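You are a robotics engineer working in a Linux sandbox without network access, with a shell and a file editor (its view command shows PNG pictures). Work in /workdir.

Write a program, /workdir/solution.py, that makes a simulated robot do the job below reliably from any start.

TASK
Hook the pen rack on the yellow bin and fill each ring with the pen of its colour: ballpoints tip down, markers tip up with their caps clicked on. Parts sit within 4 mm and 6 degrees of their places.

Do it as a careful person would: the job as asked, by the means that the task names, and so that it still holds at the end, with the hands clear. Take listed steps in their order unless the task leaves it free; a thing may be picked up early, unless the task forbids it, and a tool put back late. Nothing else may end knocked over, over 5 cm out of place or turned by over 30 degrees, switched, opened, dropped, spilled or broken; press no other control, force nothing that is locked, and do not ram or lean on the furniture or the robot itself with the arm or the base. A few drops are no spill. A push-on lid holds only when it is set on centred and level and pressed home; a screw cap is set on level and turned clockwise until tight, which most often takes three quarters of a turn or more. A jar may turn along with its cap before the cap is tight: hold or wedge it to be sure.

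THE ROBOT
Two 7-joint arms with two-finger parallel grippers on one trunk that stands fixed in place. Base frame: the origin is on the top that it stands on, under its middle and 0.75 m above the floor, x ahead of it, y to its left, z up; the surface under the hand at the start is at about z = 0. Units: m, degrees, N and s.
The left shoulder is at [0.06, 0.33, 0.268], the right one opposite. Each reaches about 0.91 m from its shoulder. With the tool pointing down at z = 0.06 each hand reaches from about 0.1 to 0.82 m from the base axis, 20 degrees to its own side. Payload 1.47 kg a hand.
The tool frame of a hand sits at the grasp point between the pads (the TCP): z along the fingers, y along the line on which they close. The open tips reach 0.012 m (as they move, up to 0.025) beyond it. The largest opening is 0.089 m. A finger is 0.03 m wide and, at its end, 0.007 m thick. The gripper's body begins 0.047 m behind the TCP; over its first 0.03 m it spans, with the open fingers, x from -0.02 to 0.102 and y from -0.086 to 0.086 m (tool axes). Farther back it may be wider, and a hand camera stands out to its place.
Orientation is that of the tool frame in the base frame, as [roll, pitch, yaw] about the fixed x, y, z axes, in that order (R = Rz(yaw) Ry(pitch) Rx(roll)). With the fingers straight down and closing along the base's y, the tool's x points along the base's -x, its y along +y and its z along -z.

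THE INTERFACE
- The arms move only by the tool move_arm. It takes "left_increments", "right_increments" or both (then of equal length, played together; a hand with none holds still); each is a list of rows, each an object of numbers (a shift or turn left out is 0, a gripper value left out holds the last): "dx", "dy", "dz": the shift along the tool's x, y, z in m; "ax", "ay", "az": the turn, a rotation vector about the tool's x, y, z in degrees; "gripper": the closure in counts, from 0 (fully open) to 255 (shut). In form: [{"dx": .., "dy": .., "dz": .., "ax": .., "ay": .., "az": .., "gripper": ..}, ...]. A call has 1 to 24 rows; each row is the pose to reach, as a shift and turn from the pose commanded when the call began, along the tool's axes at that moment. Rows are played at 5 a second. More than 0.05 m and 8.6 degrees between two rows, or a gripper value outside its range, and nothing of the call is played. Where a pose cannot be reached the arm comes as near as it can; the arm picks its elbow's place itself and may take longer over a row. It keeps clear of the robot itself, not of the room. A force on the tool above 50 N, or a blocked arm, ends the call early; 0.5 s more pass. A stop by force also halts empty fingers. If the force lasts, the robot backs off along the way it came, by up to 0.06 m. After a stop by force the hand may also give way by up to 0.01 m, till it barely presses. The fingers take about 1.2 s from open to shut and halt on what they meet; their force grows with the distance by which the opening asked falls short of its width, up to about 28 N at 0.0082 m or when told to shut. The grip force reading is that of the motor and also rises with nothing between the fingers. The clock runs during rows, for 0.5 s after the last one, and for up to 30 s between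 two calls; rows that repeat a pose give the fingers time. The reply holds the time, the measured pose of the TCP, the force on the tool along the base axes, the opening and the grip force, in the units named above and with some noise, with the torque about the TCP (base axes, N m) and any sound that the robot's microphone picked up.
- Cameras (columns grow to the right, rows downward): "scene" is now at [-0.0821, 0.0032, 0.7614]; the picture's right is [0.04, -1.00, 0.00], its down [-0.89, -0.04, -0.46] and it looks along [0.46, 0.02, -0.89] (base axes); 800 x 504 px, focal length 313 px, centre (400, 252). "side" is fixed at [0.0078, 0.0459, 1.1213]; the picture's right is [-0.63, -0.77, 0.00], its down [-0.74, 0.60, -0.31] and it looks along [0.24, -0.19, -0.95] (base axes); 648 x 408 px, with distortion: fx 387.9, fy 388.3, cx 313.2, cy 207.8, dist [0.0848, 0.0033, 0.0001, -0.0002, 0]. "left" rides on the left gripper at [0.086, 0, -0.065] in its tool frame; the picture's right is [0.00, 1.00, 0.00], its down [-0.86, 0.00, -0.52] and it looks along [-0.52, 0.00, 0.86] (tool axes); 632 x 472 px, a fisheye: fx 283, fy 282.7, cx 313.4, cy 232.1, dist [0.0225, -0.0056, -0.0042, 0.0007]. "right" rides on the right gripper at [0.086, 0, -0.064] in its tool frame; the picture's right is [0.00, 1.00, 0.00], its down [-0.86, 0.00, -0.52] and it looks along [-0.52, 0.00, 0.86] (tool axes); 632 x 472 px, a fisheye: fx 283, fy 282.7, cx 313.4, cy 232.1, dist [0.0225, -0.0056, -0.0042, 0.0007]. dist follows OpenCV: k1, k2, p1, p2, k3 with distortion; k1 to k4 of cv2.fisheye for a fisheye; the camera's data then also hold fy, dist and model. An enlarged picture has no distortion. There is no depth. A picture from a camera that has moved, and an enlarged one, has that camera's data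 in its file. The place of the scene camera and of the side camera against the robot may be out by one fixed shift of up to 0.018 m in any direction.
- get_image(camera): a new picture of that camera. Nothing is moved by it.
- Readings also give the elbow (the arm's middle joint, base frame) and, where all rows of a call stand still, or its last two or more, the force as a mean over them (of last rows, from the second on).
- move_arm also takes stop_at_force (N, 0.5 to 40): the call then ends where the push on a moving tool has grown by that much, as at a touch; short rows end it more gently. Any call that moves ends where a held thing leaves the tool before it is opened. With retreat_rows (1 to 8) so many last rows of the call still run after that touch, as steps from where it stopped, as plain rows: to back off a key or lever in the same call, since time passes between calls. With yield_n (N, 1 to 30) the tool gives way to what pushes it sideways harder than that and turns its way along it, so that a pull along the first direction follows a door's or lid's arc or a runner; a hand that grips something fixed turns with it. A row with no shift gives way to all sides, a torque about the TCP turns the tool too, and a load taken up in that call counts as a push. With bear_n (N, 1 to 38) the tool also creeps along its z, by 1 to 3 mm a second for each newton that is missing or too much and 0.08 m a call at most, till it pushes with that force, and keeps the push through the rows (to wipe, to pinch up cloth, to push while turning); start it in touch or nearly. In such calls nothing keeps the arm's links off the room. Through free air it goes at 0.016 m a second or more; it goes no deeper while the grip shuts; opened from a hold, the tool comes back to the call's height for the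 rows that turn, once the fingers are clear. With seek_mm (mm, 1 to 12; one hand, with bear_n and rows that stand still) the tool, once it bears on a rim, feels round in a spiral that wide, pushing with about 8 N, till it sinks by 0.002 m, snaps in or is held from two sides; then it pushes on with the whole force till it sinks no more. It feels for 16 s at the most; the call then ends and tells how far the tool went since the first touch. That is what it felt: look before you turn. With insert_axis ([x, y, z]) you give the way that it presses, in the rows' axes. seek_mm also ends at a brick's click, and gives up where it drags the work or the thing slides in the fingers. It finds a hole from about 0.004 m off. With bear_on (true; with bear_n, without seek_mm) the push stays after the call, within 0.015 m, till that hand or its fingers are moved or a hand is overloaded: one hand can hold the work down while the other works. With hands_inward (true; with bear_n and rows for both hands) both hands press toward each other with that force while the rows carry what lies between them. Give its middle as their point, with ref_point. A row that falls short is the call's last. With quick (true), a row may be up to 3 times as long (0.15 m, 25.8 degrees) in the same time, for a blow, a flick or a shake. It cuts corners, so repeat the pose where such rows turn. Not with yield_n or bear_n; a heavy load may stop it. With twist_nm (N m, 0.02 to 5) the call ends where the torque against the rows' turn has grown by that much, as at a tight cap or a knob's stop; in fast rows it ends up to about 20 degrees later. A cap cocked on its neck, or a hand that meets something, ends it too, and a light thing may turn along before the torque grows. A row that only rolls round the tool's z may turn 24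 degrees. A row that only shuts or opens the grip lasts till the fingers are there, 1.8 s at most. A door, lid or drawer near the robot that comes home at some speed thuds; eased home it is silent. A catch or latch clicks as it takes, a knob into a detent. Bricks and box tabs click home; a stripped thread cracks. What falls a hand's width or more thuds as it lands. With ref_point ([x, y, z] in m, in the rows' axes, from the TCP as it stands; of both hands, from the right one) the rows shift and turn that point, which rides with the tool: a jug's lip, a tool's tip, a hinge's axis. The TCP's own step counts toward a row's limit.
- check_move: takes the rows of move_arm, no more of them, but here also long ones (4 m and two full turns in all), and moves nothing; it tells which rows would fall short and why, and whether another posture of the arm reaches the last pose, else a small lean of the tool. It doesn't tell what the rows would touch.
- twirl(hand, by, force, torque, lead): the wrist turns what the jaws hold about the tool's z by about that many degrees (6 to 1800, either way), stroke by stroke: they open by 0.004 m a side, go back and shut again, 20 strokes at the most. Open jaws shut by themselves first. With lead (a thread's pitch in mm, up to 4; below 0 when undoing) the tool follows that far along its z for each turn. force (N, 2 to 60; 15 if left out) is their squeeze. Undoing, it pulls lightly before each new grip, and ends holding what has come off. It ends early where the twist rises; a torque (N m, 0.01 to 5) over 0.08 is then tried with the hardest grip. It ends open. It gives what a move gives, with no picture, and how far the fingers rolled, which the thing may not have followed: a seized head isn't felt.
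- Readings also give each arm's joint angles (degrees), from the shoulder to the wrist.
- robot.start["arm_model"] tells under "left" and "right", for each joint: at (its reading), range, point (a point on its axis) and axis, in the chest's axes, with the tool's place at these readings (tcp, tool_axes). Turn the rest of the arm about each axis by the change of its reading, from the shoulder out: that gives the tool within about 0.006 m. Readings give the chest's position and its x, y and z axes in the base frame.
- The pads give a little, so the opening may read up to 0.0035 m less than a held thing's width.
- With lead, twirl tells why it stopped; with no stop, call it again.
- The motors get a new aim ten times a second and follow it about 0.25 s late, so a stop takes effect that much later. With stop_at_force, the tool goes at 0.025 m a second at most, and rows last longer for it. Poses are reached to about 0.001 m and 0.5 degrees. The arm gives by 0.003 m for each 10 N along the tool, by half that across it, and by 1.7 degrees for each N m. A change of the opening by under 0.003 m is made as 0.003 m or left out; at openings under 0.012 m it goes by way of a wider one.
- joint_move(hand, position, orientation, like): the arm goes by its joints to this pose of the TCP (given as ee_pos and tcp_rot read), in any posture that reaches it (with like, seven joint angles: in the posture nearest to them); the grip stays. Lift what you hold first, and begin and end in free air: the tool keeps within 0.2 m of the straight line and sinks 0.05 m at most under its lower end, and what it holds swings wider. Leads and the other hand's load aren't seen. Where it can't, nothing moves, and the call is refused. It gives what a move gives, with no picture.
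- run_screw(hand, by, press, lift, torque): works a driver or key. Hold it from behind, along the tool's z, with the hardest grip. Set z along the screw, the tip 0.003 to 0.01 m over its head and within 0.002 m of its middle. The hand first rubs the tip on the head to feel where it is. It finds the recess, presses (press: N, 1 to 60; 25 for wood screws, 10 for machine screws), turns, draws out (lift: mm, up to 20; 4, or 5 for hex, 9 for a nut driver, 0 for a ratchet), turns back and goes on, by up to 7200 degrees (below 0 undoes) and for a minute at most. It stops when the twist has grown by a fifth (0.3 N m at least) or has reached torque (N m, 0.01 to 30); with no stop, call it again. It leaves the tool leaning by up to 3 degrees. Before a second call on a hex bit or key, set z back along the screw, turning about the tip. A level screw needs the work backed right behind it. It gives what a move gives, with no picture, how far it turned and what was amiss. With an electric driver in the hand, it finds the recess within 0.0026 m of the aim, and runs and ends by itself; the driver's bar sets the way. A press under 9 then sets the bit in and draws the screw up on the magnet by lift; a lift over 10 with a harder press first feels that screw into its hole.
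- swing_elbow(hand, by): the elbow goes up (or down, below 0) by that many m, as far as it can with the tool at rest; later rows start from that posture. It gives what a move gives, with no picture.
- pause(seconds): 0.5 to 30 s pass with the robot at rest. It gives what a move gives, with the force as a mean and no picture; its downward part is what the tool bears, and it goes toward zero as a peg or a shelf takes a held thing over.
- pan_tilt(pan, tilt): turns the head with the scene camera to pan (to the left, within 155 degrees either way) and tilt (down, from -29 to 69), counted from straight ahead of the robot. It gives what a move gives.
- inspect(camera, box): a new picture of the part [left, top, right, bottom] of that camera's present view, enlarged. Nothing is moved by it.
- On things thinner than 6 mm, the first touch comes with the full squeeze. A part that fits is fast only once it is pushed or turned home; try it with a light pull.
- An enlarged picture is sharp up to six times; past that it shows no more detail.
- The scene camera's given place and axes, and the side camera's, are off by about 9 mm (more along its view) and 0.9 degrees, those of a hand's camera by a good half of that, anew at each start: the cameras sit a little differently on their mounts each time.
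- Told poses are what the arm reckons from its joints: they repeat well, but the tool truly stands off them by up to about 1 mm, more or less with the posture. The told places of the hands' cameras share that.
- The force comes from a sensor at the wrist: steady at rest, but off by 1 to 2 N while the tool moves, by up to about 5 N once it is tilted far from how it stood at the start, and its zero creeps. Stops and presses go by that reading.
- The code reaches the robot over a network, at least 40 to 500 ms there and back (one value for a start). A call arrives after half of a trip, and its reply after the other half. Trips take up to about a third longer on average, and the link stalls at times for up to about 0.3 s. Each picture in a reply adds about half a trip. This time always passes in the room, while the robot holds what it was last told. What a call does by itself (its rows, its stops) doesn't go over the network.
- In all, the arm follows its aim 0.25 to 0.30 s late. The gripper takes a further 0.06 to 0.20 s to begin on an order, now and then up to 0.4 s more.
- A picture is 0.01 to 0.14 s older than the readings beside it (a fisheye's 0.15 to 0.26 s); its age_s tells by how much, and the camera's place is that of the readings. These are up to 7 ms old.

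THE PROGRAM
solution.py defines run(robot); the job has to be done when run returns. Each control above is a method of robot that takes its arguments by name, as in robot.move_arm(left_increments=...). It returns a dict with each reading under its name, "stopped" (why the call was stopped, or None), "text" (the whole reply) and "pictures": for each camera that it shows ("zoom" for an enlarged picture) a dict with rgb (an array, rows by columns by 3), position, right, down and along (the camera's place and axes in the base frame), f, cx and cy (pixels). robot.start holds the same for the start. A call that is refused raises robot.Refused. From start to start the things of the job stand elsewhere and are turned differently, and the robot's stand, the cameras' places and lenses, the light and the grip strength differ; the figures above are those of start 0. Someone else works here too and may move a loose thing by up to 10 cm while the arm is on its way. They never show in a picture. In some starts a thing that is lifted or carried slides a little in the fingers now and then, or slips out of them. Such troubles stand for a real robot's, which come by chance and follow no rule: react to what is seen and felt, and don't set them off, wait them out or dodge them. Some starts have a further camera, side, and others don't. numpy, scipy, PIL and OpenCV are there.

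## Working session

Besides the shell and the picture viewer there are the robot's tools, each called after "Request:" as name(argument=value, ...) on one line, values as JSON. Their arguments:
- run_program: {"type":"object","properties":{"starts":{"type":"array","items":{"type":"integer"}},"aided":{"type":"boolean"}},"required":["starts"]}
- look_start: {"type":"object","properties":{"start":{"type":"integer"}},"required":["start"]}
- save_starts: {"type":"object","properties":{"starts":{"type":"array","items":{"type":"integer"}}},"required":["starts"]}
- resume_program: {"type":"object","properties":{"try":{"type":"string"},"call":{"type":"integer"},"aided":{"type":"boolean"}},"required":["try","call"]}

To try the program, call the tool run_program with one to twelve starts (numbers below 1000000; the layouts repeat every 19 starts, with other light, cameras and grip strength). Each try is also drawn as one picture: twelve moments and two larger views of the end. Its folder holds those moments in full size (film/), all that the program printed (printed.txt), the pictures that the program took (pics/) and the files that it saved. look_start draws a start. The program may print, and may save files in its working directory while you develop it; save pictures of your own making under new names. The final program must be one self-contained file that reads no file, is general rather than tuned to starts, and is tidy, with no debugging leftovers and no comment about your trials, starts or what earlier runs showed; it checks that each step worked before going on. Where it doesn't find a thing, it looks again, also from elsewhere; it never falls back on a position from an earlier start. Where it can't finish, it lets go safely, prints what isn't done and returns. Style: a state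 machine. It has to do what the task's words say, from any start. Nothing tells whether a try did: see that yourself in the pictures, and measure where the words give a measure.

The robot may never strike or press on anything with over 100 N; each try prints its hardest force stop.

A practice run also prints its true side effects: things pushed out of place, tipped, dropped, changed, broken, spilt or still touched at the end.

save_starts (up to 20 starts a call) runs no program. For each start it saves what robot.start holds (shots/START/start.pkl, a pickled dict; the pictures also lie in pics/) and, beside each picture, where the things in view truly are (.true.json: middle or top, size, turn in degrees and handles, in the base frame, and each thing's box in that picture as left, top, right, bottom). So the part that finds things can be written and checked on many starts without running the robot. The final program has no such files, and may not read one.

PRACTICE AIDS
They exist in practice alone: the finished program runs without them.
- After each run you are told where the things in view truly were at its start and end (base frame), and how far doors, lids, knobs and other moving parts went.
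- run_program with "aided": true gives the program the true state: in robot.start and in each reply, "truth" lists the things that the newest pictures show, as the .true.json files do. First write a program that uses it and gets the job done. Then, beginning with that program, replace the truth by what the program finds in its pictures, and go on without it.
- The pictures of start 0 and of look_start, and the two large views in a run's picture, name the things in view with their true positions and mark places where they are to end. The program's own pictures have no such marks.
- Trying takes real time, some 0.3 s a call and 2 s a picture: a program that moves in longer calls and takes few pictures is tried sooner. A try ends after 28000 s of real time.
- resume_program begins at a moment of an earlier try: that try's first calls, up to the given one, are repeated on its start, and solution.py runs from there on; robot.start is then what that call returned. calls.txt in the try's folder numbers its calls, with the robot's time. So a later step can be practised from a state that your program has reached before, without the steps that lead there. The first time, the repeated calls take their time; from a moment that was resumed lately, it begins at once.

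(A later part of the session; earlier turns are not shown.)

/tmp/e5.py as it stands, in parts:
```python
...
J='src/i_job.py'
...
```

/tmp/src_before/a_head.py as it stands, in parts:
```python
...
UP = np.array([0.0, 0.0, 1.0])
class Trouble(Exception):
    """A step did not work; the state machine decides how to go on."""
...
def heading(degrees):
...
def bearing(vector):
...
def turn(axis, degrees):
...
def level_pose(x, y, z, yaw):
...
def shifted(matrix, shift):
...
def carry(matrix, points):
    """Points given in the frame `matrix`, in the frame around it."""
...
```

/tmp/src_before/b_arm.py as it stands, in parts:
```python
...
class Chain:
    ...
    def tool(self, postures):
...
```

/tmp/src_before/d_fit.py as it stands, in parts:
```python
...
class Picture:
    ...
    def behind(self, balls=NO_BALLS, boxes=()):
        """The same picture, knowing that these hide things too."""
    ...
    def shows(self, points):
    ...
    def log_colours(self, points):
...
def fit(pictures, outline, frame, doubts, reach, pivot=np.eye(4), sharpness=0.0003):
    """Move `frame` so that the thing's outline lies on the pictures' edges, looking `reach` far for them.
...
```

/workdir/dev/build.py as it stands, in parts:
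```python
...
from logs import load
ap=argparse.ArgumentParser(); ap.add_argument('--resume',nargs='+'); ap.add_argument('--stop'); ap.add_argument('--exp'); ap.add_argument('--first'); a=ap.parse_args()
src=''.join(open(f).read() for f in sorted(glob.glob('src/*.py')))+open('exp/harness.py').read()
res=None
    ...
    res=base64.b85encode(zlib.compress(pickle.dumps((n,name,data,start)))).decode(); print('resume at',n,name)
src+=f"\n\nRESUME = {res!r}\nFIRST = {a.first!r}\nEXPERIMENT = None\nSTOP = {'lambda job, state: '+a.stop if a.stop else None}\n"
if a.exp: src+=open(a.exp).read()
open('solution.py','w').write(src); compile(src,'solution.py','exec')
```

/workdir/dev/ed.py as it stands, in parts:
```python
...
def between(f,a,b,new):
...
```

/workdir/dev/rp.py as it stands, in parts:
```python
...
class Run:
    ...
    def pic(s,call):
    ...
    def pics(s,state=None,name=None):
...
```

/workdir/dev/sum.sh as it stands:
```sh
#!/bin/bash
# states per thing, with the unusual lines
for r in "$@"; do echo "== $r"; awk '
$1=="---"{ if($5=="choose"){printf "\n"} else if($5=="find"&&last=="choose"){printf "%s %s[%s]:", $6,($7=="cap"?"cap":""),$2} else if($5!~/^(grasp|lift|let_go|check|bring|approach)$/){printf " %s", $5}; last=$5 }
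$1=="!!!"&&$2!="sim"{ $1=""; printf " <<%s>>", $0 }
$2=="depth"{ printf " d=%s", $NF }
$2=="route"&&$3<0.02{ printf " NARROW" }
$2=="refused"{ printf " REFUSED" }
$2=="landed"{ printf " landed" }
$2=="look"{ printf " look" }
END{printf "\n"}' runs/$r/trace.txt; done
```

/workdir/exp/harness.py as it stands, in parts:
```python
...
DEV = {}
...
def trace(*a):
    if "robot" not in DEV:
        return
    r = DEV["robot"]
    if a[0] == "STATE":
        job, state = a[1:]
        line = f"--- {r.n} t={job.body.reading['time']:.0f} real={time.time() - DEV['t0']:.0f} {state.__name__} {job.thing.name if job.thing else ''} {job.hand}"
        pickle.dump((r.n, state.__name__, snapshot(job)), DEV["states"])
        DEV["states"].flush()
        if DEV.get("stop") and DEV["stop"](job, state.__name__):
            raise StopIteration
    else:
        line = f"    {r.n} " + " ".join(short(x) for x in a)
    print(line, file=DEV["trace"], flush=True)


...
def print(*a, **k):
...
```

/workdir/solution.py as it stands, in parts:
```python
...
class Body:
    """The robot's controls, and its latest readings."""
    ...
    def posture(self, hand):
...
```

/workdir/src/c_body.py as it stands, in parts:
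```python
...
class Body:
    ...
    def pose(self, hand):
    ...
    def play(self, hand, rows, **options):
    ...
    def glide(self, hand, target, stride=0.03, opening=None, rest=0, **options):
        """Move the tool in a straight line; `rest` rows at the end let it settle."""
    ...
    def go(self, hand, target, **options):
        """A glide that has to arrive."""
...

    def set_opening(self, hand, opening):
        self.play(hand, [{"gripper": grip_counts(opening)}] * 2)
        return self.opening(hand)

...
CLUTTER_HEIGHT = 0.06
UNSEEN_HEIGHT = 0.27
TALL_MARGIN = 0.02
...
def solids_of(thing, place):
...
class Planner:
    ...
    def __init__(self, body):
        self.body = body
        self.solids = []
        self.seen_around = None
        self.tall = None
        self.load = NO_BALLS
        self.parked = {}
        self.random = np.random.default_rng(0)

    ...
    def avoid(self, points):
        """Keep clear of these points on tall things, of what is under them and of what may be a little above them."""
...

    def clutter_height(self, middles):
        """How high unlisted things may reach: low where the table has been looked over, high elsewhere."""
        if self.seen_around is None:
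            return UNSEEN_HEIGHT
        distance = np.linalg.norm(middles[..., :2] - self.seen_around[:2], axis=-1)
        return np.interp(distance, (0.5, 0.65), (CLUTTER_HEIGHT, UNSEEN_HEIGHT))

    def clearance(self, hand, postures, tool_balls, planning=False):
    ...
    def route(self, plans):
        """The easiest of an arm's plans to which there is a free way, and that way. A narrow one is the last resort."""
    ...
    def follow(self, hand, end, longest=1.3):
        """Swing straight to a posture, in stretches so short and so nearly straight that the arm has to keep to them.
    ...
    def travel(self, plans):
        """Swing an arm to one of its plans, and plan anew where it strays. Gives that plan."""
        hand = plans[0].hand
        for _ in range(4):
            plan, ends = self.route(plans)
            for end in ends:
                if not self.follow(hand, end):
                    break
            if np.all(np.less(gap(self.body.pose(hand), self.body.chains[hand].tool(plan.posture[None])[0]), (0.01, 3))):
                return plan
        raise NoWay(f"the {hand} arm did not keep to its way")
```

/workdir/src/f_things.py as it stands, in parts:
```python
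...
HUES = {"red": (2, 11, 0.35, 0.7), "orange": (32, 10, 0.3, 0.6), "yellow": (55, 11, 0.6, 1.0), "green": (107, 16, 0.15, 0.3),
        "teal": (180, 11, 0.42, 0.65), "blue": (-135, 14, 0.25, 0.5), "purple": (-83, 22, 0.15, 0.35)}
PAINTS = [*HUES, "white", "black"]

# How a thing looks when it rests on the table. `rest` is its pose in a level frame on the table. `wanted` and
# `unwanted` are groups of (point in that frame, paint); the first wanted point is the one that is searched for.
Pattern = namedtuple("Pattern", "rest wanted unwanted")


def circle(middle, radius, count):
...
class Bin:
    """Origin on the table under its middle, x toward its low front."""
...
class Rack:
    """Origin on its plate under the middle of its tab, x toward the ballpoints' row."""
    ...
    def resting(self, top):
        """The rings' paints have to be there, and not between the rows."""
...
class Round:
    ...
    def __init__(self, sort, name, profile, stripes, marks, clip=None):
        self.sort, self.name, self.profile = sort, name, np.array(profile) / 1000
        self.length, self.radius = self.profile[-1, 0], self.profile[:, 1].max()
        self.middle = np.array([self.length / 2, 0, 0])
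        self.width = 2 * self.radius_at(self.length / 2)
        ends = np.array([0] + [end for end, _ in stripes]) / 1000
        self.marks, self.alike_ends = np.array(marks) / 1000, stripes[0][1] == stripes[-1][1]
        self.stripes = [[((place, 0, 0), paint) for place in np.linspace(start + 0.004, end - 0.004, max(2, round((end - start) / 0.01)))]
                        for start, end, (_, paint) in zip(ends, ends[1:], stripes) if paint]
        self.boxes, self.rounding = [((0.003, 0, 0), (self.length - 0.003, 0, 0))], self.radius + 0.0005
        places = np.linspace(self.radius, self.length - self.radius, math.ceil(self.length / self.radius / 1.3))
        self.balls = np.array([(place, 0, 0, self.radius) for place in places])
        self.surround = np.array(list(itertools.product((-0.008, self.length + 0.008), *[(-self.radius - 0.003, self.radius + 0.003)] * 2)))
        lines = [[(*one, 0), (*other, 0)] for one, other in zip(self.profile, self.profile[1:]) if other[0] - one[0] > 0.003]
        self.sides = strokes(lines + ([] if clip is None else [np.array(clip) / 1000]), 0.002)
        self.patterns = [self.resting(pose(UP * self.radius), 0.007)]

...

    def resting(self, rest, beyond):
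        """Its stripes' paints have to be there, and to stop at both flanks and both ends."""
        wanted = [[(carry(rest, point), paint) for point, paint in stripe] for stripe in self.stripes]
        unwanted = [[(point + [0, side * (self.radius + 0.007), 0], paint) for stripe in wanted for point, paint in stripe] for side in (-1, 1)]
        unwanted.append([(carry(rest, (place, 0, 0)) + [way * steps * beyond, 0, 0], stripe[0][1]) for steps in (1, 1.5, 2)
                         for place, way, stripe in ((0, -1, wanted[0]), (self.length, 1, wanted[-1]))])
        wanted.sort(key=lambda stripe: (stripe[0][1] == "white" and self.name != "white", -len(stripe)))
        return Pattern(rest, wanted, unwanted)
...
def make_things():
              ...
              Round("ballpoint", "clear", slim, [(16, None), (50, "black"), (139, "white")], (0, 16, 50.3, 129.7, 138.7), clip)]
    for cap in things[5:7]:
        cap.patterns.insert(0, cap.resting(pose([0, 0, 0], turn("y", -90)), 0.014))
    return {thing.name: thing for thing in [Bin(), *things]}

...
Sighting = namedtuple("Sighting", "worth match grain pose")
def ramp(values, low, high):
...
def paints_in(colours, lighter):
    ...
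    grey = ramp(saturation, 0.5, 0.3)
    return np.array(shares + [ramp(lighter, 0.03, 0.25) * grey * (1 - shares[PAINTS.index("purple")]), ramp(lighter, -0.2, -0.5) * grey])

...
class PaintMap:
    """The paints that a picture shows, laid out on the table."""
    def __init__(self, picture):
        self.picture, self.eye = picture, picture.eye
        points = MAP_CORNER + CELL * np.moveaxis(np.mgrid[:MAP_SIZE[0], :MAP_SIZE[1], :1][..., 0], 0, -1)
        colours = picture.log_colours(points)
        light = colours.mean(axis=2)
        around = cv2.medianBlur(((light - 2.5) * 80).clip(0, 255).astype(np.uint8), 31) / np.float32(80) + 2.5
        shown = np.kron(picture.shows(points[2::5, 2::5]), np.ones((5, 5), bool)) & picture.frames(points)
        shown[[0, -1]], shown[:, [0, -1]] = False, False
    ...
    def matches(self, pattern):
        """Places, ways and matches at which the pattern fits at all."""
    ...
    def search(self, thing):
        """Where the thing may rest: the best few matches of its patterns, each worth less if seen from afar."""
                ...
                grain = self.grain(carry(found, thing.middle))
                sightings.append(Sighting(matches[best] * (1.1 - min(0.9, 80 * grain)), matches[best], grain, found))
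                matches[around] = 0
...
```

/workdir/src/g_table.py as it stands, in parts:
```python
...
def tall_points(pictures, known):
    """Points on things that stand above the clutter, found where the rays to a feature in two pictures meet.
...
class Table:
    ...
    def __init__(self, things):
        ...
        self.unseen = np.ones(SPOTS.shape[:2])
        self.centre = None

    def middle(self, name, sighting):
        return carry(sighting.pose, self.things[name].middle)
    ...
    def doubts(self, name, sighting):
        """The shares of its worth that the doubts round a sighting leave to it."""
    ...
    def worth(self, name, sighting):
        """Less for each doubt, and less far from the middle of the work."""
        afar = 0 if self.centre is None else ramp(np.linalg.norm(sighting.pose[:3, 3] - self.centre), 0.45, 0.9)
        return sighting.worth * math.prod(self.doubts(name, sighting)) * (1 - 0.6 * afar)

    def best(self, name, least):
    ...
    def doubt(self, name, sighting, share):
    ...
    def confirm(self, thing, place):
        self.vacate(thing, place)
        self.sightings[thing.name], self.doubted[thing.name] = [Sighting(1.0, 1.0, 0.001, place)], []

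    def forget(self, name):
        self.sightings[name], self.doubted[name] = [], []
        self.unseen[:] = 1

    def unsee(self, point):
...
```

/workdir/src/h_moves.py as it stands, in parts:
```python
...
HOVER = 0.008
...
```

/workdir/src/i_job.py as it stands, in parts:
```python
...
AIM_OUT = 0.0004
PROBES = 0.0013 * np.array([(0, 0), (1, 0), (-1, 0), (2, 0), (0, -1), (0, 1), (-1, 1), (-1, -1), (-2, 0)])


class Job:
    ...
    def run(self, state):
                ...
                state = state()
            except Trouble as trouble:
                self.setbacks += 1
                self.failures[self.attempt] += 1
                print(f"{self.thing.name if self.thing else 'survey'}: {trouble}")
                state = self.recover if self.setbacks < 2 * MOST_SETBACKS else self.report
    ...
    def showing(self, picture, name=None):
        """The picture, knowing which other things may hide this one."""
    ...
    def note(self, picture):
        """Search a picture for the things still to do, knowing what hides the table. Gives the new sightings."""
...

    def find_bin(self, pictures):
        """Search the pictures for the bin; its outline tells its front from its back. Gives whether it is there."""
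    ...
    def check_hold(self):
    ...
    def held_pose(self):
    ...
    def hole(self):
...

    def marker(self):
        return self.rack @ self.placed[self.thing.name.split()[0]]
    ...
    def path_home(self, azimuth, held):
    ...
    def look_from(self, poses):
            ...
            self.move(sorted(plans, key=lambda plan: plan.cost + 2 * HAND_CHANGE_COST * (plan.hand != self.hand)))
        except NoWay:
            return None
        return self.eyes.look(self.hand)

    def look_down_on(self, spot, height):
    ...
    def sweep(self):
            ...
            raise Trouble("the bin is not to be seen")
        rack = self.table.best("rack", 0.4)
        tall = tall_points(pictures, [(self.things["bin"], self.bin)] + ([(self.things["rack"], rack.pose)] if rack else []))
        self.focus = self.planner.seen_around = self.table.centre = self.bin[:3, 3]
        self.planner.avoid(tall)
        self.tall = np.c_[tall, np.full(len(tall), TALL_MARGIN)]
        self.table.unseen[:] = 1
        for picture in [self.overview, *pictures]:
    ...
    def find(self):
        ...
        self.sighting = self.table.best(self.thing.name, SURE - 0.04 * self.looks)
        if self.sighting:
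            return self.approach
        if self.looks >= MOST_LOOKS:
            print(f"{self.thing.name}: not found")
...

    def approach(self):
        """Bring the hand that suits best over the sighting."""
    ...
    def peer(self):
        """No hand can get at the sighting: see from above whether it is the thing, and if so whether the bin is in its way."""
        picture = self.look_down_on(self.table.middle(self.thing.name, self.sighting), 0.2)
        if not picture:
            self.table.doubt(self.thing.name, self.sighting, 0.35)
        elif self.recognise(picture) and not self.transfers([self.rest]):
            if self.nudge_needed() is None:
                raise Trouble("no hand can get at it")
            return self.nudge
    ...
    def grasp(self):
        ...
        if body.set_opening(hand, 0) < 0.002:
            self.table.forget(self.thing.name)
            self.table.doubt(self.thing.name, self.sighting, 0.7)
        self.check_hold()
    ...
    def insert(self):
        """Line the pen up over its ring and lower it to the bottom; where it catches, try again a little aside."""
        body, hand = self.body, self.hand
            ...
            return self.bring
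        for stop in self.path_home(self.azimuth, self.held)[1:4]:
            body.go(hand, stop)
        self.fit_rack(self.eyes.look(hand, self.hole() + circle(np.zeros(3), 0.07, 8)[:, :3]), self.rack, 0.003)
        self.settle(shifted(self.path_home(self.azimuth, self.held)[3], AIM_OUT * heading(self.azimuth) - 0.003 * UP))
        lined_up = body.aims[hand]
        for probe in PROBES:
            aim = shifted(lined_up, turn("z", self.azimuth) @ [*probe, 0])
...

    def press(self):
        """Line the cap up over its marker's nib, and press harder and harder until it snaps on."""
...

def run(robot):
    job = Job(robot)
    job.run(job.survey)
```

View /tmp/a.png

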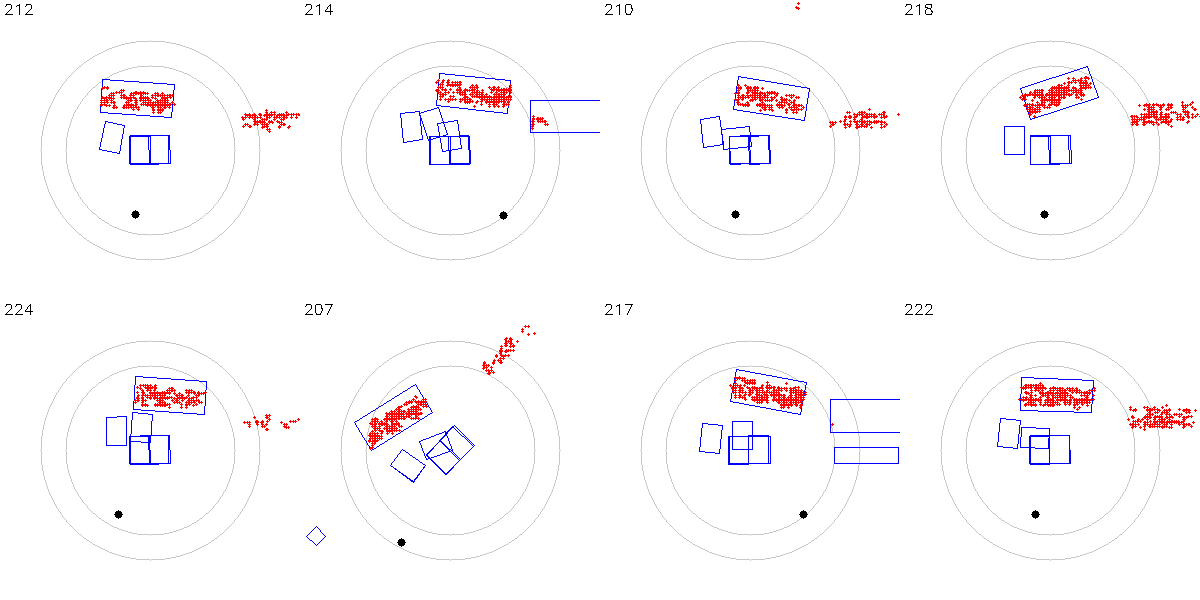

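```bash
cd /workdir; for d in runs/03[0-5]_*; do awk -v d=$d '$1=="---"{s=$5;n=$6} $2=="set"&&n=="clear"{print d,$0}' $d/trace.txt | cut -c1-110; done; cat > /tmp/a7.py <<'E'
import sys; sys.path.insert(0,'/workdir/dev')
from rp import *
np.set_printoptions(precision=2,suppress=True,linewidth=200)
R=Run('035_start214')
F=level_pose(0.0895,0.5814,0.0053,76.4)
for c in R.pics(name='clear'):
    if c<432 or c>460: continue
    p=R.pic(c); th=p.J.things['clear']
    if not p.shows(carry(F,th.surround)).all(): continue
    G,f=fit([p],th.outline,F,(0.003,0.003,0,0,0,3),0.005)
    xs=np.arange(0.004,0.139,0.008); L=lambda y: p.log_colours(carry(G,np.c_[xs,np.full(len(xs),y),0*xs])[None])[0].mean(1)
    base=(L(0.018)+L(-0.018))/2
    print(c,round(f,2),np.round(p.eye,2)); 
    for y in (-0.003,0,0.003): print('  ',L(y)-base)
E
timeout 200 python3 /tmp/a7.py; sed -n 1,130p src/d_fit.py
```

```text
runs/030_start9     705 set down <[483.6 126.    5.4] rv[  0.    0.  134.3] yaw134.3> 1.9314
runs/034_start195     369 set down <[123.  716.2   5. ] rv[  -0.    -0.  -103.6] yaw-103.6> 2.3605
runs/035_start214     426 set down <[ 89.5 581.4   5.3] rv[ 0.   0.  76.4] yaw76.4> 2.1298
runs/035_start217     429 set down <[208.9 562.3   5.3] rv[  0.    0.  -63.5] yaw-63.5> 1.8145
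439 0.67 [0.13 0.76 0.2 ]
   [-0.1  -0.21 -1.24 -1.29 -1.23 -1.23 -0.45 -0.13 -0.75 -0.59 -0.73 -0.2  -0.24 -0.23 -0.13 -0.07 -0.24]
   [ 0.14 -0.03 -0.94 -1.04 -1.06 -1.07 -0.09 -0.24 -0.34 -0.35 -0.39 -0.26 -0.04  0.01  0.09 -0.06  0.21]
   [-0.04 -0.04 -1.09 -1.11 -1.04 -1.17 -0.21 -0.08 -0.24 -0.39 -0.26 -0.1  -0.06 -0.07 -0.02 -0.02  0.15]
442 0.64 [0.05 0.7  0.41]
   [-0.09 -0.36 -0.99 -0.96 -0.98 -0.84 -0.23 -0.17 -0.38 -0.47 -0.48 -0.18 -0.17 -0.2  -0.19  0.01  0.04]
   [ 0.1  -0.18 -1.12 -1.16 -1.15 -1.1  -0.32 -0.31 -0.48 -0.46 -0.46 -0.2  -0.02 -0.05 -0.07 -0.07  0.36]
   [-0.08 -0.16 -1.07 -1.16 -1.15 -1.06 -0.24 -0.21 -0.33 -0.37 -0.38 -0.16 -0.05 -0.03 -0.06 -0.07  0.19]
446 0.67 [-0.1   0.35  0.41]
   [-0.26 -0.4  -0.57 -0.83 -0.89 -0.9  -0.42  0.16  0.15 -0.05 -0.09 -0.02  0.07  0.11  0.09  0.15  0.08]
   [-0.38 -0.41 -0.63 -1.13 -1.17 -1.28 -0.48  0.11  0.11 -0.04 -0.09 -0.    0.15  0.18  0.14  0.15  0.18]
   [-0.3  -0.31 -0.61 -1.04 -1.02 -1.15 -0.3   0.1   0.07 -0.02 -0.06 -0.    0.12  0.11  0.09  0.06  0.12]
451 0.45 [-0.2   0.8   0.41]
   [ 0.03  0.02 -0.9  -0.89 -0.92 -0.97 -0.12 -0.12 -0.18 -0.26 -0.23 -0.06 -0.01 -0.03 -0.03  0.01  0.08]
   [-0.07  0.02 -1.19 -1.16 -1.19 -1.26 -0.22 -0.21 -0.28 -0.33 -0.29 -0.11 -0.02 -0.04 -0.03 -0.    0.06]
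   [-0.19 -0.2  -1.13 -1.1  -1.18 -1.19 -0.19 -0.17 -0.21 -0.23 -0.21 -0.13 -0.09 -0.1  -0.05 -0.06 -0.07]


# ---------------------------------------------------------------- pictures, and fitting outlines to them

GAMMA = 2.1


class Picture:
    """A picture with its camera's pose (axes right, down, along) and the balls and boxes that may hide things in it."""

    def __init__(self, data, frame=None, blinds=NO_BALLS):
        self.data = data
        axes = Rotation.from_matrix(np.column_stack([data["right"], data["down"], data["along"]])).as_matrix()
        self.frame = pose(data["position"], axes) if frame is None else frame
        self.eye = self.frame[:3, 3]
        self.blinds = blinds[np.linalg.norm(blinds[:, :3] - self.eye, axis=1) > blinds[:, 3] + 0.02]
        self.screens = []
        self.light = cv2.GaussianBlur((data["rgb"].astype(np.float32) / 255) ** GAMMA, (0, 0), 0.6)
        self.size = np.array(self.light.shape[1::-1])
        self.focal, self.centre = np.array([data["f"], data.get("fy", data["f"])]), np.array([data["cx"], data["cy"]])
        if data.get("model") == "fisheye":
            self.angles = np.linspace(0, 1.08, 600)
            self.radii = self.angles * np.polyval([*data["dist"][::-1], 1], self.angles ** 2)
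        else:
            self.angles = np.linspace(0, 1.2, 1200)
            self.radii = np.tan(self.angles)

    def behind(self, balls=NO_BALLS, boxes=()):
        """The same picture, knowing that these hide things too."""
        picture = copy.copy(self)
        picture.blinds, picture.screens = np.vstack([self.blinds, balls]), [*self.screens, *boxes]
        return picture

    def project(self, points):
        local = (points - self.eye) @ self.frame[:3, :3]
        off_axis = np.hypot(local[..., 0], local[..., 1]) + 1e-9
        radii = np.interp(np.arctan2(off_axis, local[..., 2]), self.angles, self.radii, right=9.0)
        return self.centre + self.focal * local[..., :2] * (radii / off_axis)[..., None]

    def rays(self, pixels):
        flat = (pixels - self.centre) / self.focal
        radii = np.linalg.norm(flat, axis=-1, keepdims=True) + 1e-9
        angles = np.interp(radii, self.radii, self.angles)
        return np.concatenate([flat / radii * np.sin(angles), np.cos(angles)], axis=-1) @ self.frame[:3, :3].T

    def frames(self, points):
        pixels = self.project(points)
        return ((pixels > 2) & (pixels < self.size - 3)).all(axis=-1)

    def shows(self, points):
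        distances = np.linalg.norm(points - self.eye, axis=-1, keepdims=True)
        toward = self.blinds[:, :3] - self.eye
        along = (points - self.eye) @ toward.T / distances
        hidden = (along > 0) & (along < distances) & ((toward ** 2).sum(axis=1) - along ** 2 < self.blinds[:, 3] ** 2)
        shown = self.frames(points) & ~hidden.any(axis=-1)
        for box in self.screens:
            start, ways = carry(inverse(box.frame), self.eye), (points - self.eye) @ box.frame[:3, :3] + 1e-12
            enters, leaves = np.sort([(side * box.half - start) / ways for side in (-1, 1)], axis=0)
            shown &= enters.max(axis=-1) > np.minimum(leaves.min(axis=-1), 1)
        return shown

    def sample(self, points):
        """Colours, in proportion to the light, at a two-dimensional array of points."""
        return cv2.remap(self.light, self.project(points).astype(np.float32), None, cv2.INTER_LINEAR, borderMode=cv2.BORDER_REPLICATE)

    def log_colours(self, points):
        return np.log(255 * self.sample(points) ** (1 / GAMMA) + 15)


def units(vectors):
    return vectors / (np.linalg.norm(vectors, axis=-1, keepdims=True) + 1e-12)


def strokes(segments, spacing):
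    """Points along straight segments, each followed by the segment's direction."""
    rows = []
    for start, end in np.asarray(segments, float):
        count = max(2, round(np.linalg.norm(end - start) / spacing))
        rows += [np.r_[start + (end - start) * (step + 0.5) / count, unit(end - start)] for step in range(count)]
    return np.array(rows)


def best_step(strength, slopes, middle, spread, random):
    """The step that puts most outline points on strong edges, by a narrowing random search."""
    mean, rows = np.zeros(len(spread)), np.arange(len(strength))
    for _ in range(12):
        steps = random.multivariate_normal(mean, spread, 500)
        columns = np.clip(np.rint(steps @ slopes.T).astype(int) + strength.shape[1] // 2, 0, strength.shape[1] - 1)
        scores = strength[rows, columns].mean(axis=1) - 0.002 * ((steps + middle) ** 2).sum(axis=1)
        elite = steps[np.argsort(-scores)[:40]]
        mean, spread = elite.mean(axis=0), 0.75 * np.atleast_2d(np.cov(elite.T)) + 0.25 * spread
    return mean


def fit(pictures, outline, frame, doubts, reach, pivot=np.eye(4), sharpness=0.0003):
    """Move `frame` so that the thing's outline lies on the pictures' edges, looking `reach` far for them.

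    `outline(eye)` gives points and their directions along the edges, in the thing's frame. `doubts` tells how far off
    the three shifts and three turns (degrees) of its `pivot` may be. Gives the pose and the share of the outline found."""
    scale = np.r_[doubts[:3], np.radians(doubts[3:])]
    free, random = np.flatnonzero(scale), np.random.default_rng(0)
    moved, found = np.zeros(len(free)), 0.0
    for blur in np.geomspace(max(reach / 8, sharpness), sharpness, 5):
        strength, slopes = [], []
        for picture in pictures:
            eye = carry(inverse(frame), picture.eye)
            points, along = np.hsplit(outline(eye), 2)
            seen = picture.shows(carry(frame, points))
            points, across = points[seen], units(np.cross(along, points - eye))[seen]
            if len(points):
                pitch = np.maximum(blur, 0.8 * np.linalg.norm(points - eye, axis=1, keepdims=True) / picture.focal[0]) / 5
                colours = picture.sample(carry(frame, points[:, None] + np.arange(-60, 61)[:, None] * (pitch * across)[:, None]))
                colours /= colours[:, 40:81].mean(axis=1, keepdims=True) + 0.01
                change = np.linalg.norm(gaussian_filter1d(colours, 3, axis=1, order=1), axis=2) * 7.5
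                strength.append(gaussian_filter1d(change / (change + 0.6), 3, axis=1))
                points, across = carry(inverse(pivot), points), across @ pivot[:3, :3]
                slopes.append((np.c_[across, np.cross(points, across)] * scale)[:, free] / pitch)
        if sum(map(len, strength)) < 12:
            return frame, 0.0
        strength, slopes = np.vstack(strength), np.vstack(slopes)
        strength -= np.median(strength, axis=1, keepdims=True)
        spread = np.linalg.inv(np.eye(len(free)) + slopes.T @ slopes / len(slopes) / 25 ** 2)
        step = best_step(strength, slopes, moved, spread, random)
        moved += step
        change = np.zeros(6)
        change[free] = step * scale[free]
        frame = frame @ pivot @ pose(change[:3], Rotation.from_rotvec(change[3:]).as_matrix()) @ inverse(pivot)
        columns = np.clip(np.rint(slopes @ step).astype(int) + 60, 0, 120)
        found = np.mean(strength[np.arange(len(columns)), columns] > 0.1)
    return frame, found
```

```bash
cd /workdir; cp -r src /tmp/src_035; cat dev/ed.py; python3 - <<'E'
import sys; sys.path.insert(0,'dev')
p='src/f_things.py'; s=open(p).read()
def sub(a,b):
    global s
    assert s.count(a)==1,(s.count(a),a); s=s.replace(a,b)
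sub('PAINTS = [*HUES, "white", "black"]','PAINTS = [*HUES, "white", "dim", "black"]')
sub('''        ends = np.array([0] + [end for end, _ in stripes]) / 1000
        self.marks, self.alike_ends = np.array(marks) / 1000, stripes[0][1] == stripes[-1][1]
        self.stripes = [[((place, 0, 0), paint) for place in np.linspace(start + 0.004, end - 0.004, max(2, round((end - start) / 0.01)))]
                        for start, end, (_, paint) in zip(ends, ends[1:], stripes) if paint]
''','''        self.stripes, self.marks, self.alike_ends = stripes, np.array(marks) / 1000, stripes[0][1] == stripes[-1][1]
''')
sub("self.patterns = [self.resting(pose(UP * self.radius), 0.007)]","self.patterns = [self.resting(stripes, pose(UP * self.radius), 0.007)]")
sub('''    def resting(self, rest, beyond):
        """Its stripes' paints have to be there, and to stop at both flanks and both ends."""
        wanted = [[(carry(rest, point), paint) for point, paint in stripe] for stripe in self.stripes]
''','''    def resting(self, stripes, rest, beyond):
        """Its stripes' paints have to be there, and to stop at both flanks and both ends."""
        ends = np.array([0] + [end for end, _ in stripes]) / 1000
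        wanted = [[(carry(rest, (place, 0, 0)), paint) for place in np.linspace(start + 0.004, end - 0.004, max(2, round((end - start) / 0.01)))]
                  for start, end, (_, paint) in zip(ends, ends[1:], stripes) if paint]
''')
sub('''wanted.sort(key=lambda stripe: (stripe[0][1] == "white" and self.name != "white", -len(stripe)))''','''wanted.sort(key=lambda stripe: (stripe[0][1] in ("white", "dim") and self.name != "white", -len(stripe)))''')
sub('''    for cap in things[5:7]:
        cap.patterns.insert(0, cap.resting(pose([0, 0, 0], turn("y", -90)), 0.014))
    return {thing.name: thing for thing in [Bin(), *things]}''','''    things = {thing.name: thing for thing in [Bin(), *things]}
    # A cap may also stand, and on a light ground the clear barrel looks dim.
    for cap in (things["orange cap"], things["purple cap"]):
        cap.patterns.insert(0, cap.resting(cap.stripes, pose([0, 0, 0], turn("y", -90)), 0.014))
    clear = things["clear"]
    clear.patterns.append(clear.resting([(16, None), (50, "black"), (92, "dim")], pose(UP * clear.radius), 0.007))
    return things''')
sub('''    return np.array(shares + [ramp(lighter, 0.03, 0.25) * grey * (1 - shares[PAINTS.index("purple")]), ramp(lighter, -0.2, -0.5) * grey])''',
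'''    white = ramp(lighter, 0.03, 0.25) * (1 - shares[PAINTS.index("purple")])
    dim, black = ramp(lighter, -0.04, -0.15) * ramp(lighter, -0.75, -0.5), ramp(lighter, -0.2, -0.5)
    return np.array(shares + [white * grey, dim * grey, black * grey])''')
open(p,'w').write(s)
E
grep -n "stripes" src/*.py dev/*.py | grep -v f_things; cat > /tmp/a8.py <<'E'
import sys,copy; sys.path.insert(0,'/workdir/dev')
from rp import *
for name in sys.argv[1:]:
    R=Run(name); cs=R.pics(state='examine find peer',name='clear')
    cs=[c for c in R.pics(state='sweep')][-2:]+[c for c in cs if R.calls[c][0]=='get_image'][:7]
    for c in cs:
        p=R.pic(c); J=p.J; th=J.things['clear']
        if J.bin is not None: p=J.showing(p).behind(boxes=solids_of(J.things['bin'],J.bin))
        tr=[t['centre'] for t in p.truth or [] if t['name']=='ballpoint pen' and t['centre'][2]<0.02]
        pm=PaintMap(p); out=[]
        for pat in th.patterns:
            t2=copy.copy(th); t2.patterns=[pat]; S=pm.search(t2)
            out.append(' '.join(('*' if any(np.linalg.norm(carry(s.pose,th.middle)-t)<0.02 for t in tr) else '')+'%.2f/%.2f'%(s.match,s.worth) for s in S).ljust(33))
        print(name[-3:],c,' | '.join(out))
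E
timeout 550 python3 /tmp/a8.py 035_start214 034_start195 035_start217 035_start210 035_start213
```

```text
def sub(f,*pairs):
    s=open(f).read()
    for a,b in pairs:
        assert s.count(a)==1,(f,s.count(a),a)
        s=s.replace(a,b)
    open(f,'w').write(s)
def between(f,a,b,new):
    s=open(f).read(); assert s.count(a)==1,(a,s.count(a)); i=s.index(a); j=s.index(b,i+1); open(f,'w').write(s[:i]+new+s[j:])
dev/hue3.py:12:            groups=th.stripes if th.name!='rack' else list(th.rings.values())
214 23 *0.89/0.86 0.70/0.65 0.76/0.57    | 0.98/0.95 0.98/0.92 1.00/0.80    
214 27 0.71/0.64 0.70/0.64 0.62/0.55     | 0.98/0.97 0.98/0.96 1.00/0.92    
214 399 *0.91/0.94 0.64/0.54 0.75/0.28    | 0.99/0.69 0.93/0.19 0.91/0.18    
214 408 0.59/0.59 0.70/0.56 0.66/0.39     | 0.99/0.78 0.94/0.64 0.91/0.18    
214 414 *0.95/0.98 0.65/0.53 0.70/0.33    | 0.91/0.80 0.99/0.64 0.88/0.49    
214 439 0.66/0.25 0.66/0.13 0.62/0.12     | *0.95/0.98 0.99/0.41 0.95/0.19   
214 442 0.64/0.41 0.64/0.36 0.56/0.30     | *0.99/0.97 1.00/0.64 0.98/0.51   
214 446 *0.67/0.60 0.63/0.57 0.53/0.44    | 1.00/0.96 0.90/0.88 0.87/0.78    
214 451 0.50/0.48 0.44/0.38 0.42/0.35     | *0.94/0.85 0.95/0.64 0.83/0.47   
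195 24 *0.79/0.76 0.69/0.64 0.67/0.50    | 0.99/0.96 0.98/0.85 0.96/0.77    
195 29 0.65/0.60 0.58/0.57 0.61/0.55     | 1.00/0.97 0.99/0.95 1.00/0.91    
195 354 *0.96/0.99 0.62/0.51 0.53/0.43    | 0.97/0.77 0.98/0.68 0.91/0.56    
195 378 *0.55/0.57 0.44/0.45              | *0.97/1.00 0.67/0.67 0.69/0.61   
217 23 *0.94/0.91 0.68/0.64 0.73/0.45    | 1.00/0.96 0.98/0.92 1.00/0.46    
217 27 0.61/0.60 0.60/0.59 0.61/0.57     | 1.00/0.97 0.98/0.97 0.98/0.89    
217 397 *0.96/0.98 0.69/0.56 0.61/0.47    | 0.95/0.87 1.00/0.83 0.84/0.66    
217 420 *0.82/0.85 0.54/0.56 0.49/0.48    | *0.84/0.87 0.70/0.72 0.81/0.21   
217 437 *0.80/0.83 0.54/0.54 0.49/0.17    | *0.86/0.88 0.97/0.47 0.90/0.26   
210 25 *0.94/0.91 0.67/0.62 0.82/0.55    | 1.00/0.93 1.00/0.89 0.94/0.79    
210 29 0.67/0.66 0.85/0.52 0.68/0.50     | 0.99/0.98 0.97/0.93 0.99/0.60    
210 367 *0.90/0.93 0.72/0.45 0.71/0.14    | 0.96/0.57 0.95/0.19 0.91/0.18    
210 390 *0.97/1.01 0.62/0.48 0.65/0.13    | 0.99/0.20 0.88/0.18 0.86/0.17    
213 25 *0.87/0.82 0.71/0.70 0.75/0.54    | 1.00/0.91 0.96/0.87 1.00/0.49    
213 29 0.70/0.68 0.67/0.66 0.69/0.62     | 0.98/0.97 0.99/0.95 0.99/0.91    
213 429 *0.91/0.93 0.62/0.53 0.70/0.41    | 0.93/0.85 0.84/0.36 0.80/0.28    
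213 454 *1.00/1.02 0.53/0.53 0.62/0.31    | 0.88/0.82 0.87/0.81 0.99/0.49    
```

```bash
cd /workdir; python3 - <<'E'
import sys; sys.path.insert(0,'dev')
from ed import *
sub('src/f_things.py',
('"white", "dim", "black"]','"white", "dim", "black", "pitch"]'),
('[(16, None), (50, "black"), (92, "dim")]','[(16, None), (50, "pitch"), (92, "dim")]'),
('''    dim, black = ramp(lighter, -0.04, -0.15) * ramp(lighter, -0.75, -0.5), ramp(lighter, -0.2, -0.5)
    return np.array(shares + [white * grey, dim * grey, black * grey])''',
'''    dim, black, pitch = ramp(lighter, -0.04, -0.15) * ramp(lighter, -0.65, -0.45), ramp(lighter, -0.2, -0.5), ramp(lighter, -0.55, -0.8)
    return np.array(shares + [shade * grey for shade in (white, dim, black, pitch)])'''))
E
timeout 550 python3 /tmp/a8.py 035_start214 034_start195 035_start217 035_start210 035_start213 | cut -c1-9,43-
```

```text
214 23 *0 0.84/0.73 0.74/0.66 0.70/0.65    
214 27 0. 0.88/0.87 0.83/0.82 0.87/0.80    
214 399 *| 0.66/0.68 0.68/0.51 0.80/0.47    
214 408 0| 0.81/0.82 0.79/0.77 0.80/0.72    
214 414 *| 0.74/0.65 0.83/0.62 0.75/0.61    
214 439 0| *0.95/0.97 0.82/0.16 0.80/0.16   
214 442 0| *0.99/0.97 0.74/0.68 0.74/0.50   
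214 446 *| 0.81/0.73 *0.76/0.68 0.69/0.67   
214 451 0| *0.92/0.83 0.69/0.62 0.47/0.44   
195 24 *0 0.75/0.65 0.70/0.63 0.70/0.63    
195 29 0. 0.98/0.91 0.91/0.88 0.86/0.84    
195 354 *| 0.74/0.58 0.59/0.50 0.57/0.47    
195 378 *| *0.97/1.00 0.68/0.69 0.47/0.46   
217 23 *0 0.85/0.81 0.95/0.79 0.81/0.71    
217 27 0. 0.97/0.90 0.93/0.88 0.88/0.87    
217 397 *| 0.77/0.70 0.83/0.69 0.73/0.56    
217 420 *| *0.82/0.85 0.56/0.57 0.56/0.53   
217 437 *| *0.86/0.88 0.86/0.42 0.79/0.31   
210 25 *0 0.88/0.81 0.88/0.81 0.84/0.65    
210 29 0. 0.92/0.89 0.88/0.87 0.89/0.54    
210 367 *| *0.80/0.83 0.76/0.72 0.76/0.70   
210 390 *| *0.64/0.66 0.62/0.52 0.80/0.16   
213 25 *0 0.80/0.74 0.87/0.73 0.82/0.73    
213 29 0. 0.92/0.90 0.89/0.87 0.88/0.86    
213 429 *| *0.78/0.81 0.74/0.68 0.81/0.67   
213 454 *| 0.79/0.74 *0.66/0.67 0.72/0.66   
```

```bash
cd /workdir; python3 - <<'E'
import sys; sys.path.insert(0,'dev')
from ed import *
sub('src/f_things.py',
('''# `unwanted` are groups of (point in that frame, paint); the first wanted point is the one that is searched for.
Pattern = namedtuple("Pattern", "rest wanted unwanted")''',
'''# `unwanted` are groups of (point in that frame, paint); the first wanted point is the one that is searched for.
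# Its `weight` is low where many other things look like it.
Pattern = namedtuple("Pattern", "rest wanted unwanted weight", defaults=[1.0])'''),
('pose(UP * clear.radius), 0.007))','pose(UP * clear.radius), 0.007)._replace(weight=0.68))'),
('Sighting(matches[best] * (1.1','Sighting(pattern.weight * matches[best] * (1.1'))
sub('src/g_table.py',
('''[..., 0], 0, -1)


def tall''','''[..., 0], 0, -1)
WORK_RADIUS = 0.58


def tall'''),
('''        self.centre = None
''','''        self.centre = None
        self.lost_at = {}
'''),
('''        """Less for each doubt, and less far from the middle of the work."""
        afar = 0 if self.centre is None else ramp(np.linalg.norm(sighting.pose[:3, 3] - self.centre), 0.45, 0.9)
        return sighting.worth * math.prod(self.doubts(name, sighting)) * (1 - 0.6 * afar)
''','''        """Less for each doubt, and less far from the middle of the work or from where the thing was lost."""
        middle = self.middle(name, sighting)
        afar, astray = (0 if point is None else np.linalg.norm((middle - point)[:2]) for point in (self.centre, self.lost_at.get(name)))
        nearness = (afar < WORK_RADIUS) * (1 - 0.2 * ramp(afar, 0.45, WORK_RADIUS)) * (1 - 0.4 * ramp(astray, 0.15, 0.4))
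        return sighting.worth * math.prod(self.doubts(name, sighting)) * nearness
'''),
('''        self.sightings[thing.name], self.doubted[thing.name] = [Sighting(1.0, 1.0, 0.001, place)], []

    def forget(self, name):
        self.sightings[name], self.doubted[name] = [], []
''','''        self.sightings[thing.name], self.doubted[thing.name] = [Sighting(1.0, 1.0, 0.001, place)], []
        self.lost_at.pop(thing.name, None)

    def lose(self, name, point):
        self.sightings[name], self.doubted[name], self.lost_at[name] = [], [], point
'''))
sub('src/c_body.py',
('''    def set_opening(self, hand, opening):''','''    def seek(self, hand):
        """Bear down and feel round in a spiral until the held thing sinks into a hole."""
        self.play(hand, [{}] * 2, bear_n=8, seek_mm=4, insert_axis=(-self.pose(hand)[2, :3]).tolist())
        self.aims[hand] = self.pose(hand)

    def set_opening(self, hand, opening):'''),
('''        self.seen_around = None
''','''        self.seen = []  # circles (middle, radius) within which the tall things are known
'''),
('''    def clutter_height(self, middles):
        """How high unlisted things may reach: low where the table has been looked over, high elsewhere."""
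        if self.seen_around is None:
            return UNSEEN_HEIGHT
        distance = np.linalg.norm(middles[..., :2] - self.seen_around[:2], axis=-1)
        return np.interp(distance, (0.5, 0.65), (CLUTTER_HEIGHT, UNSEEN_HEIGHT))
''','''    def beyond_seen(self, points):
        return np.min([np.linalg.norm(points[..., :2] - middle[:2], axis=-1) - radius for middle, radius in self.seen] or [1], axis=0)

    def clutter_height(self, middles):
        """How high unlisted things may reach: low where the table has been looked over, high elsewhere."""
        return np.interp(self.beyond_seen(middles), (0, 0.15), (CLUTTER_HEIGHT, UNSEEN_HEIGHT))
'''),
('''        """Swing an arm to one of its plans, and plan anew where it strays. Gives that plan."""
        hand = plans[0].hand
        for _ in range(4):
            plan, ends = self.route(plans)
            for end in ends:
                if not self.follow(hand, end):
                    break
''','''        """Swing an arm to one of its plans. Plan anew where it strays, and try another where it is refused. Gives that plan."""
        hand = plans[0].hand
        for _ in range(5):
            plan, ends = self.route(plans)
            try:
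                for end in ends:
                    if not self.follow(hand, end):
                        break
            except Refusal:
                plans = [other for other in plans if np.abs(other.posture - plan.posture).max() > 0.5] or plans
'''))
sub('src/i_job.py',
('''PROBES = 0.0013 * np.array([(0, 0), (1, 0), (-1, 0), (2, 0), (0, -1), (0, 1), (-1, 1), (-1, -1), (-2, 0)])
''',''),
('''    def find_bin(self, pictures):''','''    def map_tall(self, pictures, middle, radius):
        """Note what stands high within this circle, from pictures taken over it."""
        rack = "rack" in self.todo and self.table.best("rack", 0.4)
        tall = tall_points(pictures, [(self.things["bin"], self.bin)] + ([(self.things["rack"], rack.pose)] if rack else []))
        self.tall = np.vstack([self.tall, np.c_[tall, np.full(len(tall), TALL_MARGIN)]])
        self.planner.avoid(self.tall[:, :3])
        self.planner.seen.append((middle, radius))

    def find_bin(self, pictures):'''),
('''        rack = self.table.best("rack", 0.4)
        tall = tall_points(pictures, [(self.things["bin"], self.bin)] + ([(self.things["rack"], rack.pose)] if rack else []))
        self.focus = self.planner.seen_around = self.table.centre = self.bin[:3, 3]
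        self.planner.avoid(tall)
        self.tall = np.c_[tall, np.full(len(tall), TALL_MARGIN)]
''','''        self.focus = self.bin[:3, 3]
        self.map_tall(pictures, self.focus, 0.5)
        self.table.centre = self.focus
'''),
('''        if self.sighting:
            return self.approach
''','''        if self.sighting:
            return self.scout if self.planner.beyond_seen(self.table.middle(self.thing.name, self.sighting)) > -0.06 else self.approach
'''),
('''    def approach(self):''','''    def scout(self):
        """The sighting is at the edge of what has been looked over: see from high up what stands round it."""
        middle = self.table.middle(self.thing.name, self.sighting) * [1, 1, 0]
        pictures = [self.look_down_on(spot, 0.36) for spot in circle(middle - 0.06 * heading(bearing(middle - self.table.centre)), 0.06, 3)[:, :3]]
        pictures = [picture for picture in pictures if picture]
        if len(pictures) < 2:
            self.table.doubt(self.thing.name, self.sighting, 0.2)
            return self.find
        self.map_tall(pictures, middle, 0.15)
        for picture in pictures:
            self.note(picture)
        return self.find

    def approach(self):'''),
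('''        except NoWay:
            self.table.doubt(self.thing.name, self.sighting, 0.7)
            raise
''','''        except Trouble as trouble:
            self.table.doubt(self.thing.name, self.sighting, 0.7 if isinstance(trouble, NoWay) else 0.2)
            raise
'''),
('''        picture = self.look_down_on(self.table.middle(self.thing.name, self.sighting), 0.2)
        if not picture:''','''        try:
            picture = self.look_down_on(self.table.middle(self.thing.name, self.sighting), 0.2)
        except Trouble:
            self.table.doubt(self.thing.name, self.sighting, 0.2)
            raise
        if not picture:'''),
('''            self.table.forget(self.thing.name)
            self.table.doubt''','''            self.table.lose(self.thing.name, tool[:3, 3])
            self.table.doubt'''),
('''                self.table.forget(self.thing.name)
                self.looks''','''                self.table.lose(self.thing.name, self.focus)
                self.looks'''),
('''    def marker(self):''','''    def depth(self):
        """How far the held pen's lower end is down its ring."""
        return self.hole()[2] - self.held_pose()[2, 3]

    def marker(self):'''),
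('where it catches, try again a little aside."""','where it catches on the rim, feel round for the hole."""'),
('''        for stop in self.path_home(self.azimuth, self.held)[1:4]:
            body.go(hand, stop)
''','''        _, near, above, hover, _ = self.path_home(self.azimuth, self.held)
        body.go(hand, near)
        body.go(hand, above)
        body.go(hand, hover, stride=0.005, stop_at_force=6)
'''))
between('src/i_job.py','        lined_up = body.aims[hand]\n','    def press(self):','''        touched = body.glide(hand, shifted(body.aims[hand], -UP * (Rack.depth + HOVER + 0.003)), stride=0.003, stop_at_force=4)["stopped"]
        for _ in range(3):
            self.check_hold()
            trace("depth", self.hole() - self.held_pose()[:3, 3], self.depth())
            if not touched or self.depth() < -0.01:
                break
            if self.depth() > 0.7 * Rack.depth:
                return self.let_go
            body.seek(hand)
        raise Trouble("it did not go into its ring")

''')
E
sed -n '/def insert/,/def press/p' src/i_job.py
```

```text
    def insert(self):
        """Line the pen up over its ring and lower it to the bottom; where it catches on the rim, feel round for the hole."""
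        body, hand = self.body, self.hand
        picture = self.look_at_rack(self.held_pose())
        if not self.fit_rack(picture, self.rack, 0.008):
            return self.relocate
        if self.fit_hold(picture):
            self.setbacks += 1
            return self.bring
        _, near, above, hover, _ = self.path_home(self.azimuth, self.held)
        body.go(hand, near)
        body.go(hand, above)
        body.go(hand, hover, stride=0.005, stop_at_force=6)
        self.fit_rack(self.eyes.look(hand, self.hole() + circle(np.zeros(3), 0.07, 8)[:, :3]), self.rack, 0.003)
        self.settle(shifted(self.path_home(self.azimuth, self.held)[3], AIM_OUT * heading(self.azimuth) - 0.003 * UP))
        touched = body.glide(hand, shifted(body.aims[hand], -UP * (Rack.depth + HOVER + 0.003)), stride=0.003, stop_at_force=4)["stopped"]
        for _ in range(3):
            self.check_hold()
            trace("depth", self.hole() - self.held_pose()[:3, 3], self.depth())
            if not touched or self.depth() < -0.01:
                break
            if self.depth() > 0.7 * Rack.depth:
                return self.let_go
            body.seek(hand)
        raise Trouble("it did not go into its ring")

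    def press(self):
```

```bash
cd /workdir; python3 - <<'E'
import sys; sys.path.insert(0,'dev')
from ed import *
between('src/i_job.py','        for _ in range(3):\n            self.check_hold()\n            trace("depth"','    def press(self):','''        for _ in range(3):
            self.check_hold()
            trace("depth", self.hole() - self.held_pose()[:3, 3], self.depth())
            if touched and -0.01 < self.depth() < 0.7 * Rack.depth:
                body.seek(hand)
        if not touched or self.depth() < 0.7 * Rack.depth:
            raise Trouble("it did not go into its ring")
        return self.let_go

''')
sub('dev/build.py',("ap.add_argument('--first');","ap.add_argument('--first'); ap.add_argument('--drops',type=float,default=0);"),
('EXPERIMENT = None\\n','EXPERIMENT = None\\nDROPS = {a.drops}\\n'))
sub('exp/harness.py',
('''        line = f"--- {r.n} t=''','''        DEV["job"], DEV["state"] = job, state.__name__
        line = f"--- {r.n} t='''),
('''def run(robot):
    DEV.update(''','''_swing = Body.swing


def dropping_swing(self, hand, posture):
    job = DEV.get("job")
    if DROPS and job and DEV["state"] == "bring" and job.held is not None:
        rng = DEV.setdefault("rng", np.random.default_rng(int(self.robot.start["pictures"]["scene"]["rgb"].sum()) + 1))
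        fate = DEV.setdefault("fates", {})
        if job.thing.name not in fate:
            fate[job.thing.name] = int(rng.integers(1, 3)) if rng.random() < DROPS else -1
        fate[job.thing.name] -= 1
        if fate[job.thing.name] == 0:
            now = self.posture(hand)
            _swing(self, hand, now + (posture - now) * rng.uniform(0.1, 0.9))
            self.set_opening(hand, 0.03)
            self.set_opening(hand, 0)
            trace("DROPPED", job.thing.name, self.pose(hand)[:3, 3])
            raise Trouble("dropped on purpose")
    _swing(self, hand, posture)


Body.swing = dropping_swing


def run(robot):
    DEV.update('''))
sub('dev/sum.sh',('''$2=="depth"{ printf " d=%s", $NF }''','''$2=="depth"&&$NF!=ld{ printf " d=%s", $NF; ld=$NF }\n$1=="---"{ld=""}'''))
E
python3 dev/build.py --drops 0.2; timeout 300 python3 - <<'E'
import sys; sys.path.insert(0,'dev')
import ast,pyflakes
E
python3 -m pyflakes solution.py 2>&1 | head
```

```text
python3.13: No module named pyflakesTraceback (most recent call last):
  File "<stdin>", line 2, in <module>
ModuleNotFoundError: No module named 'pyflakes'
```

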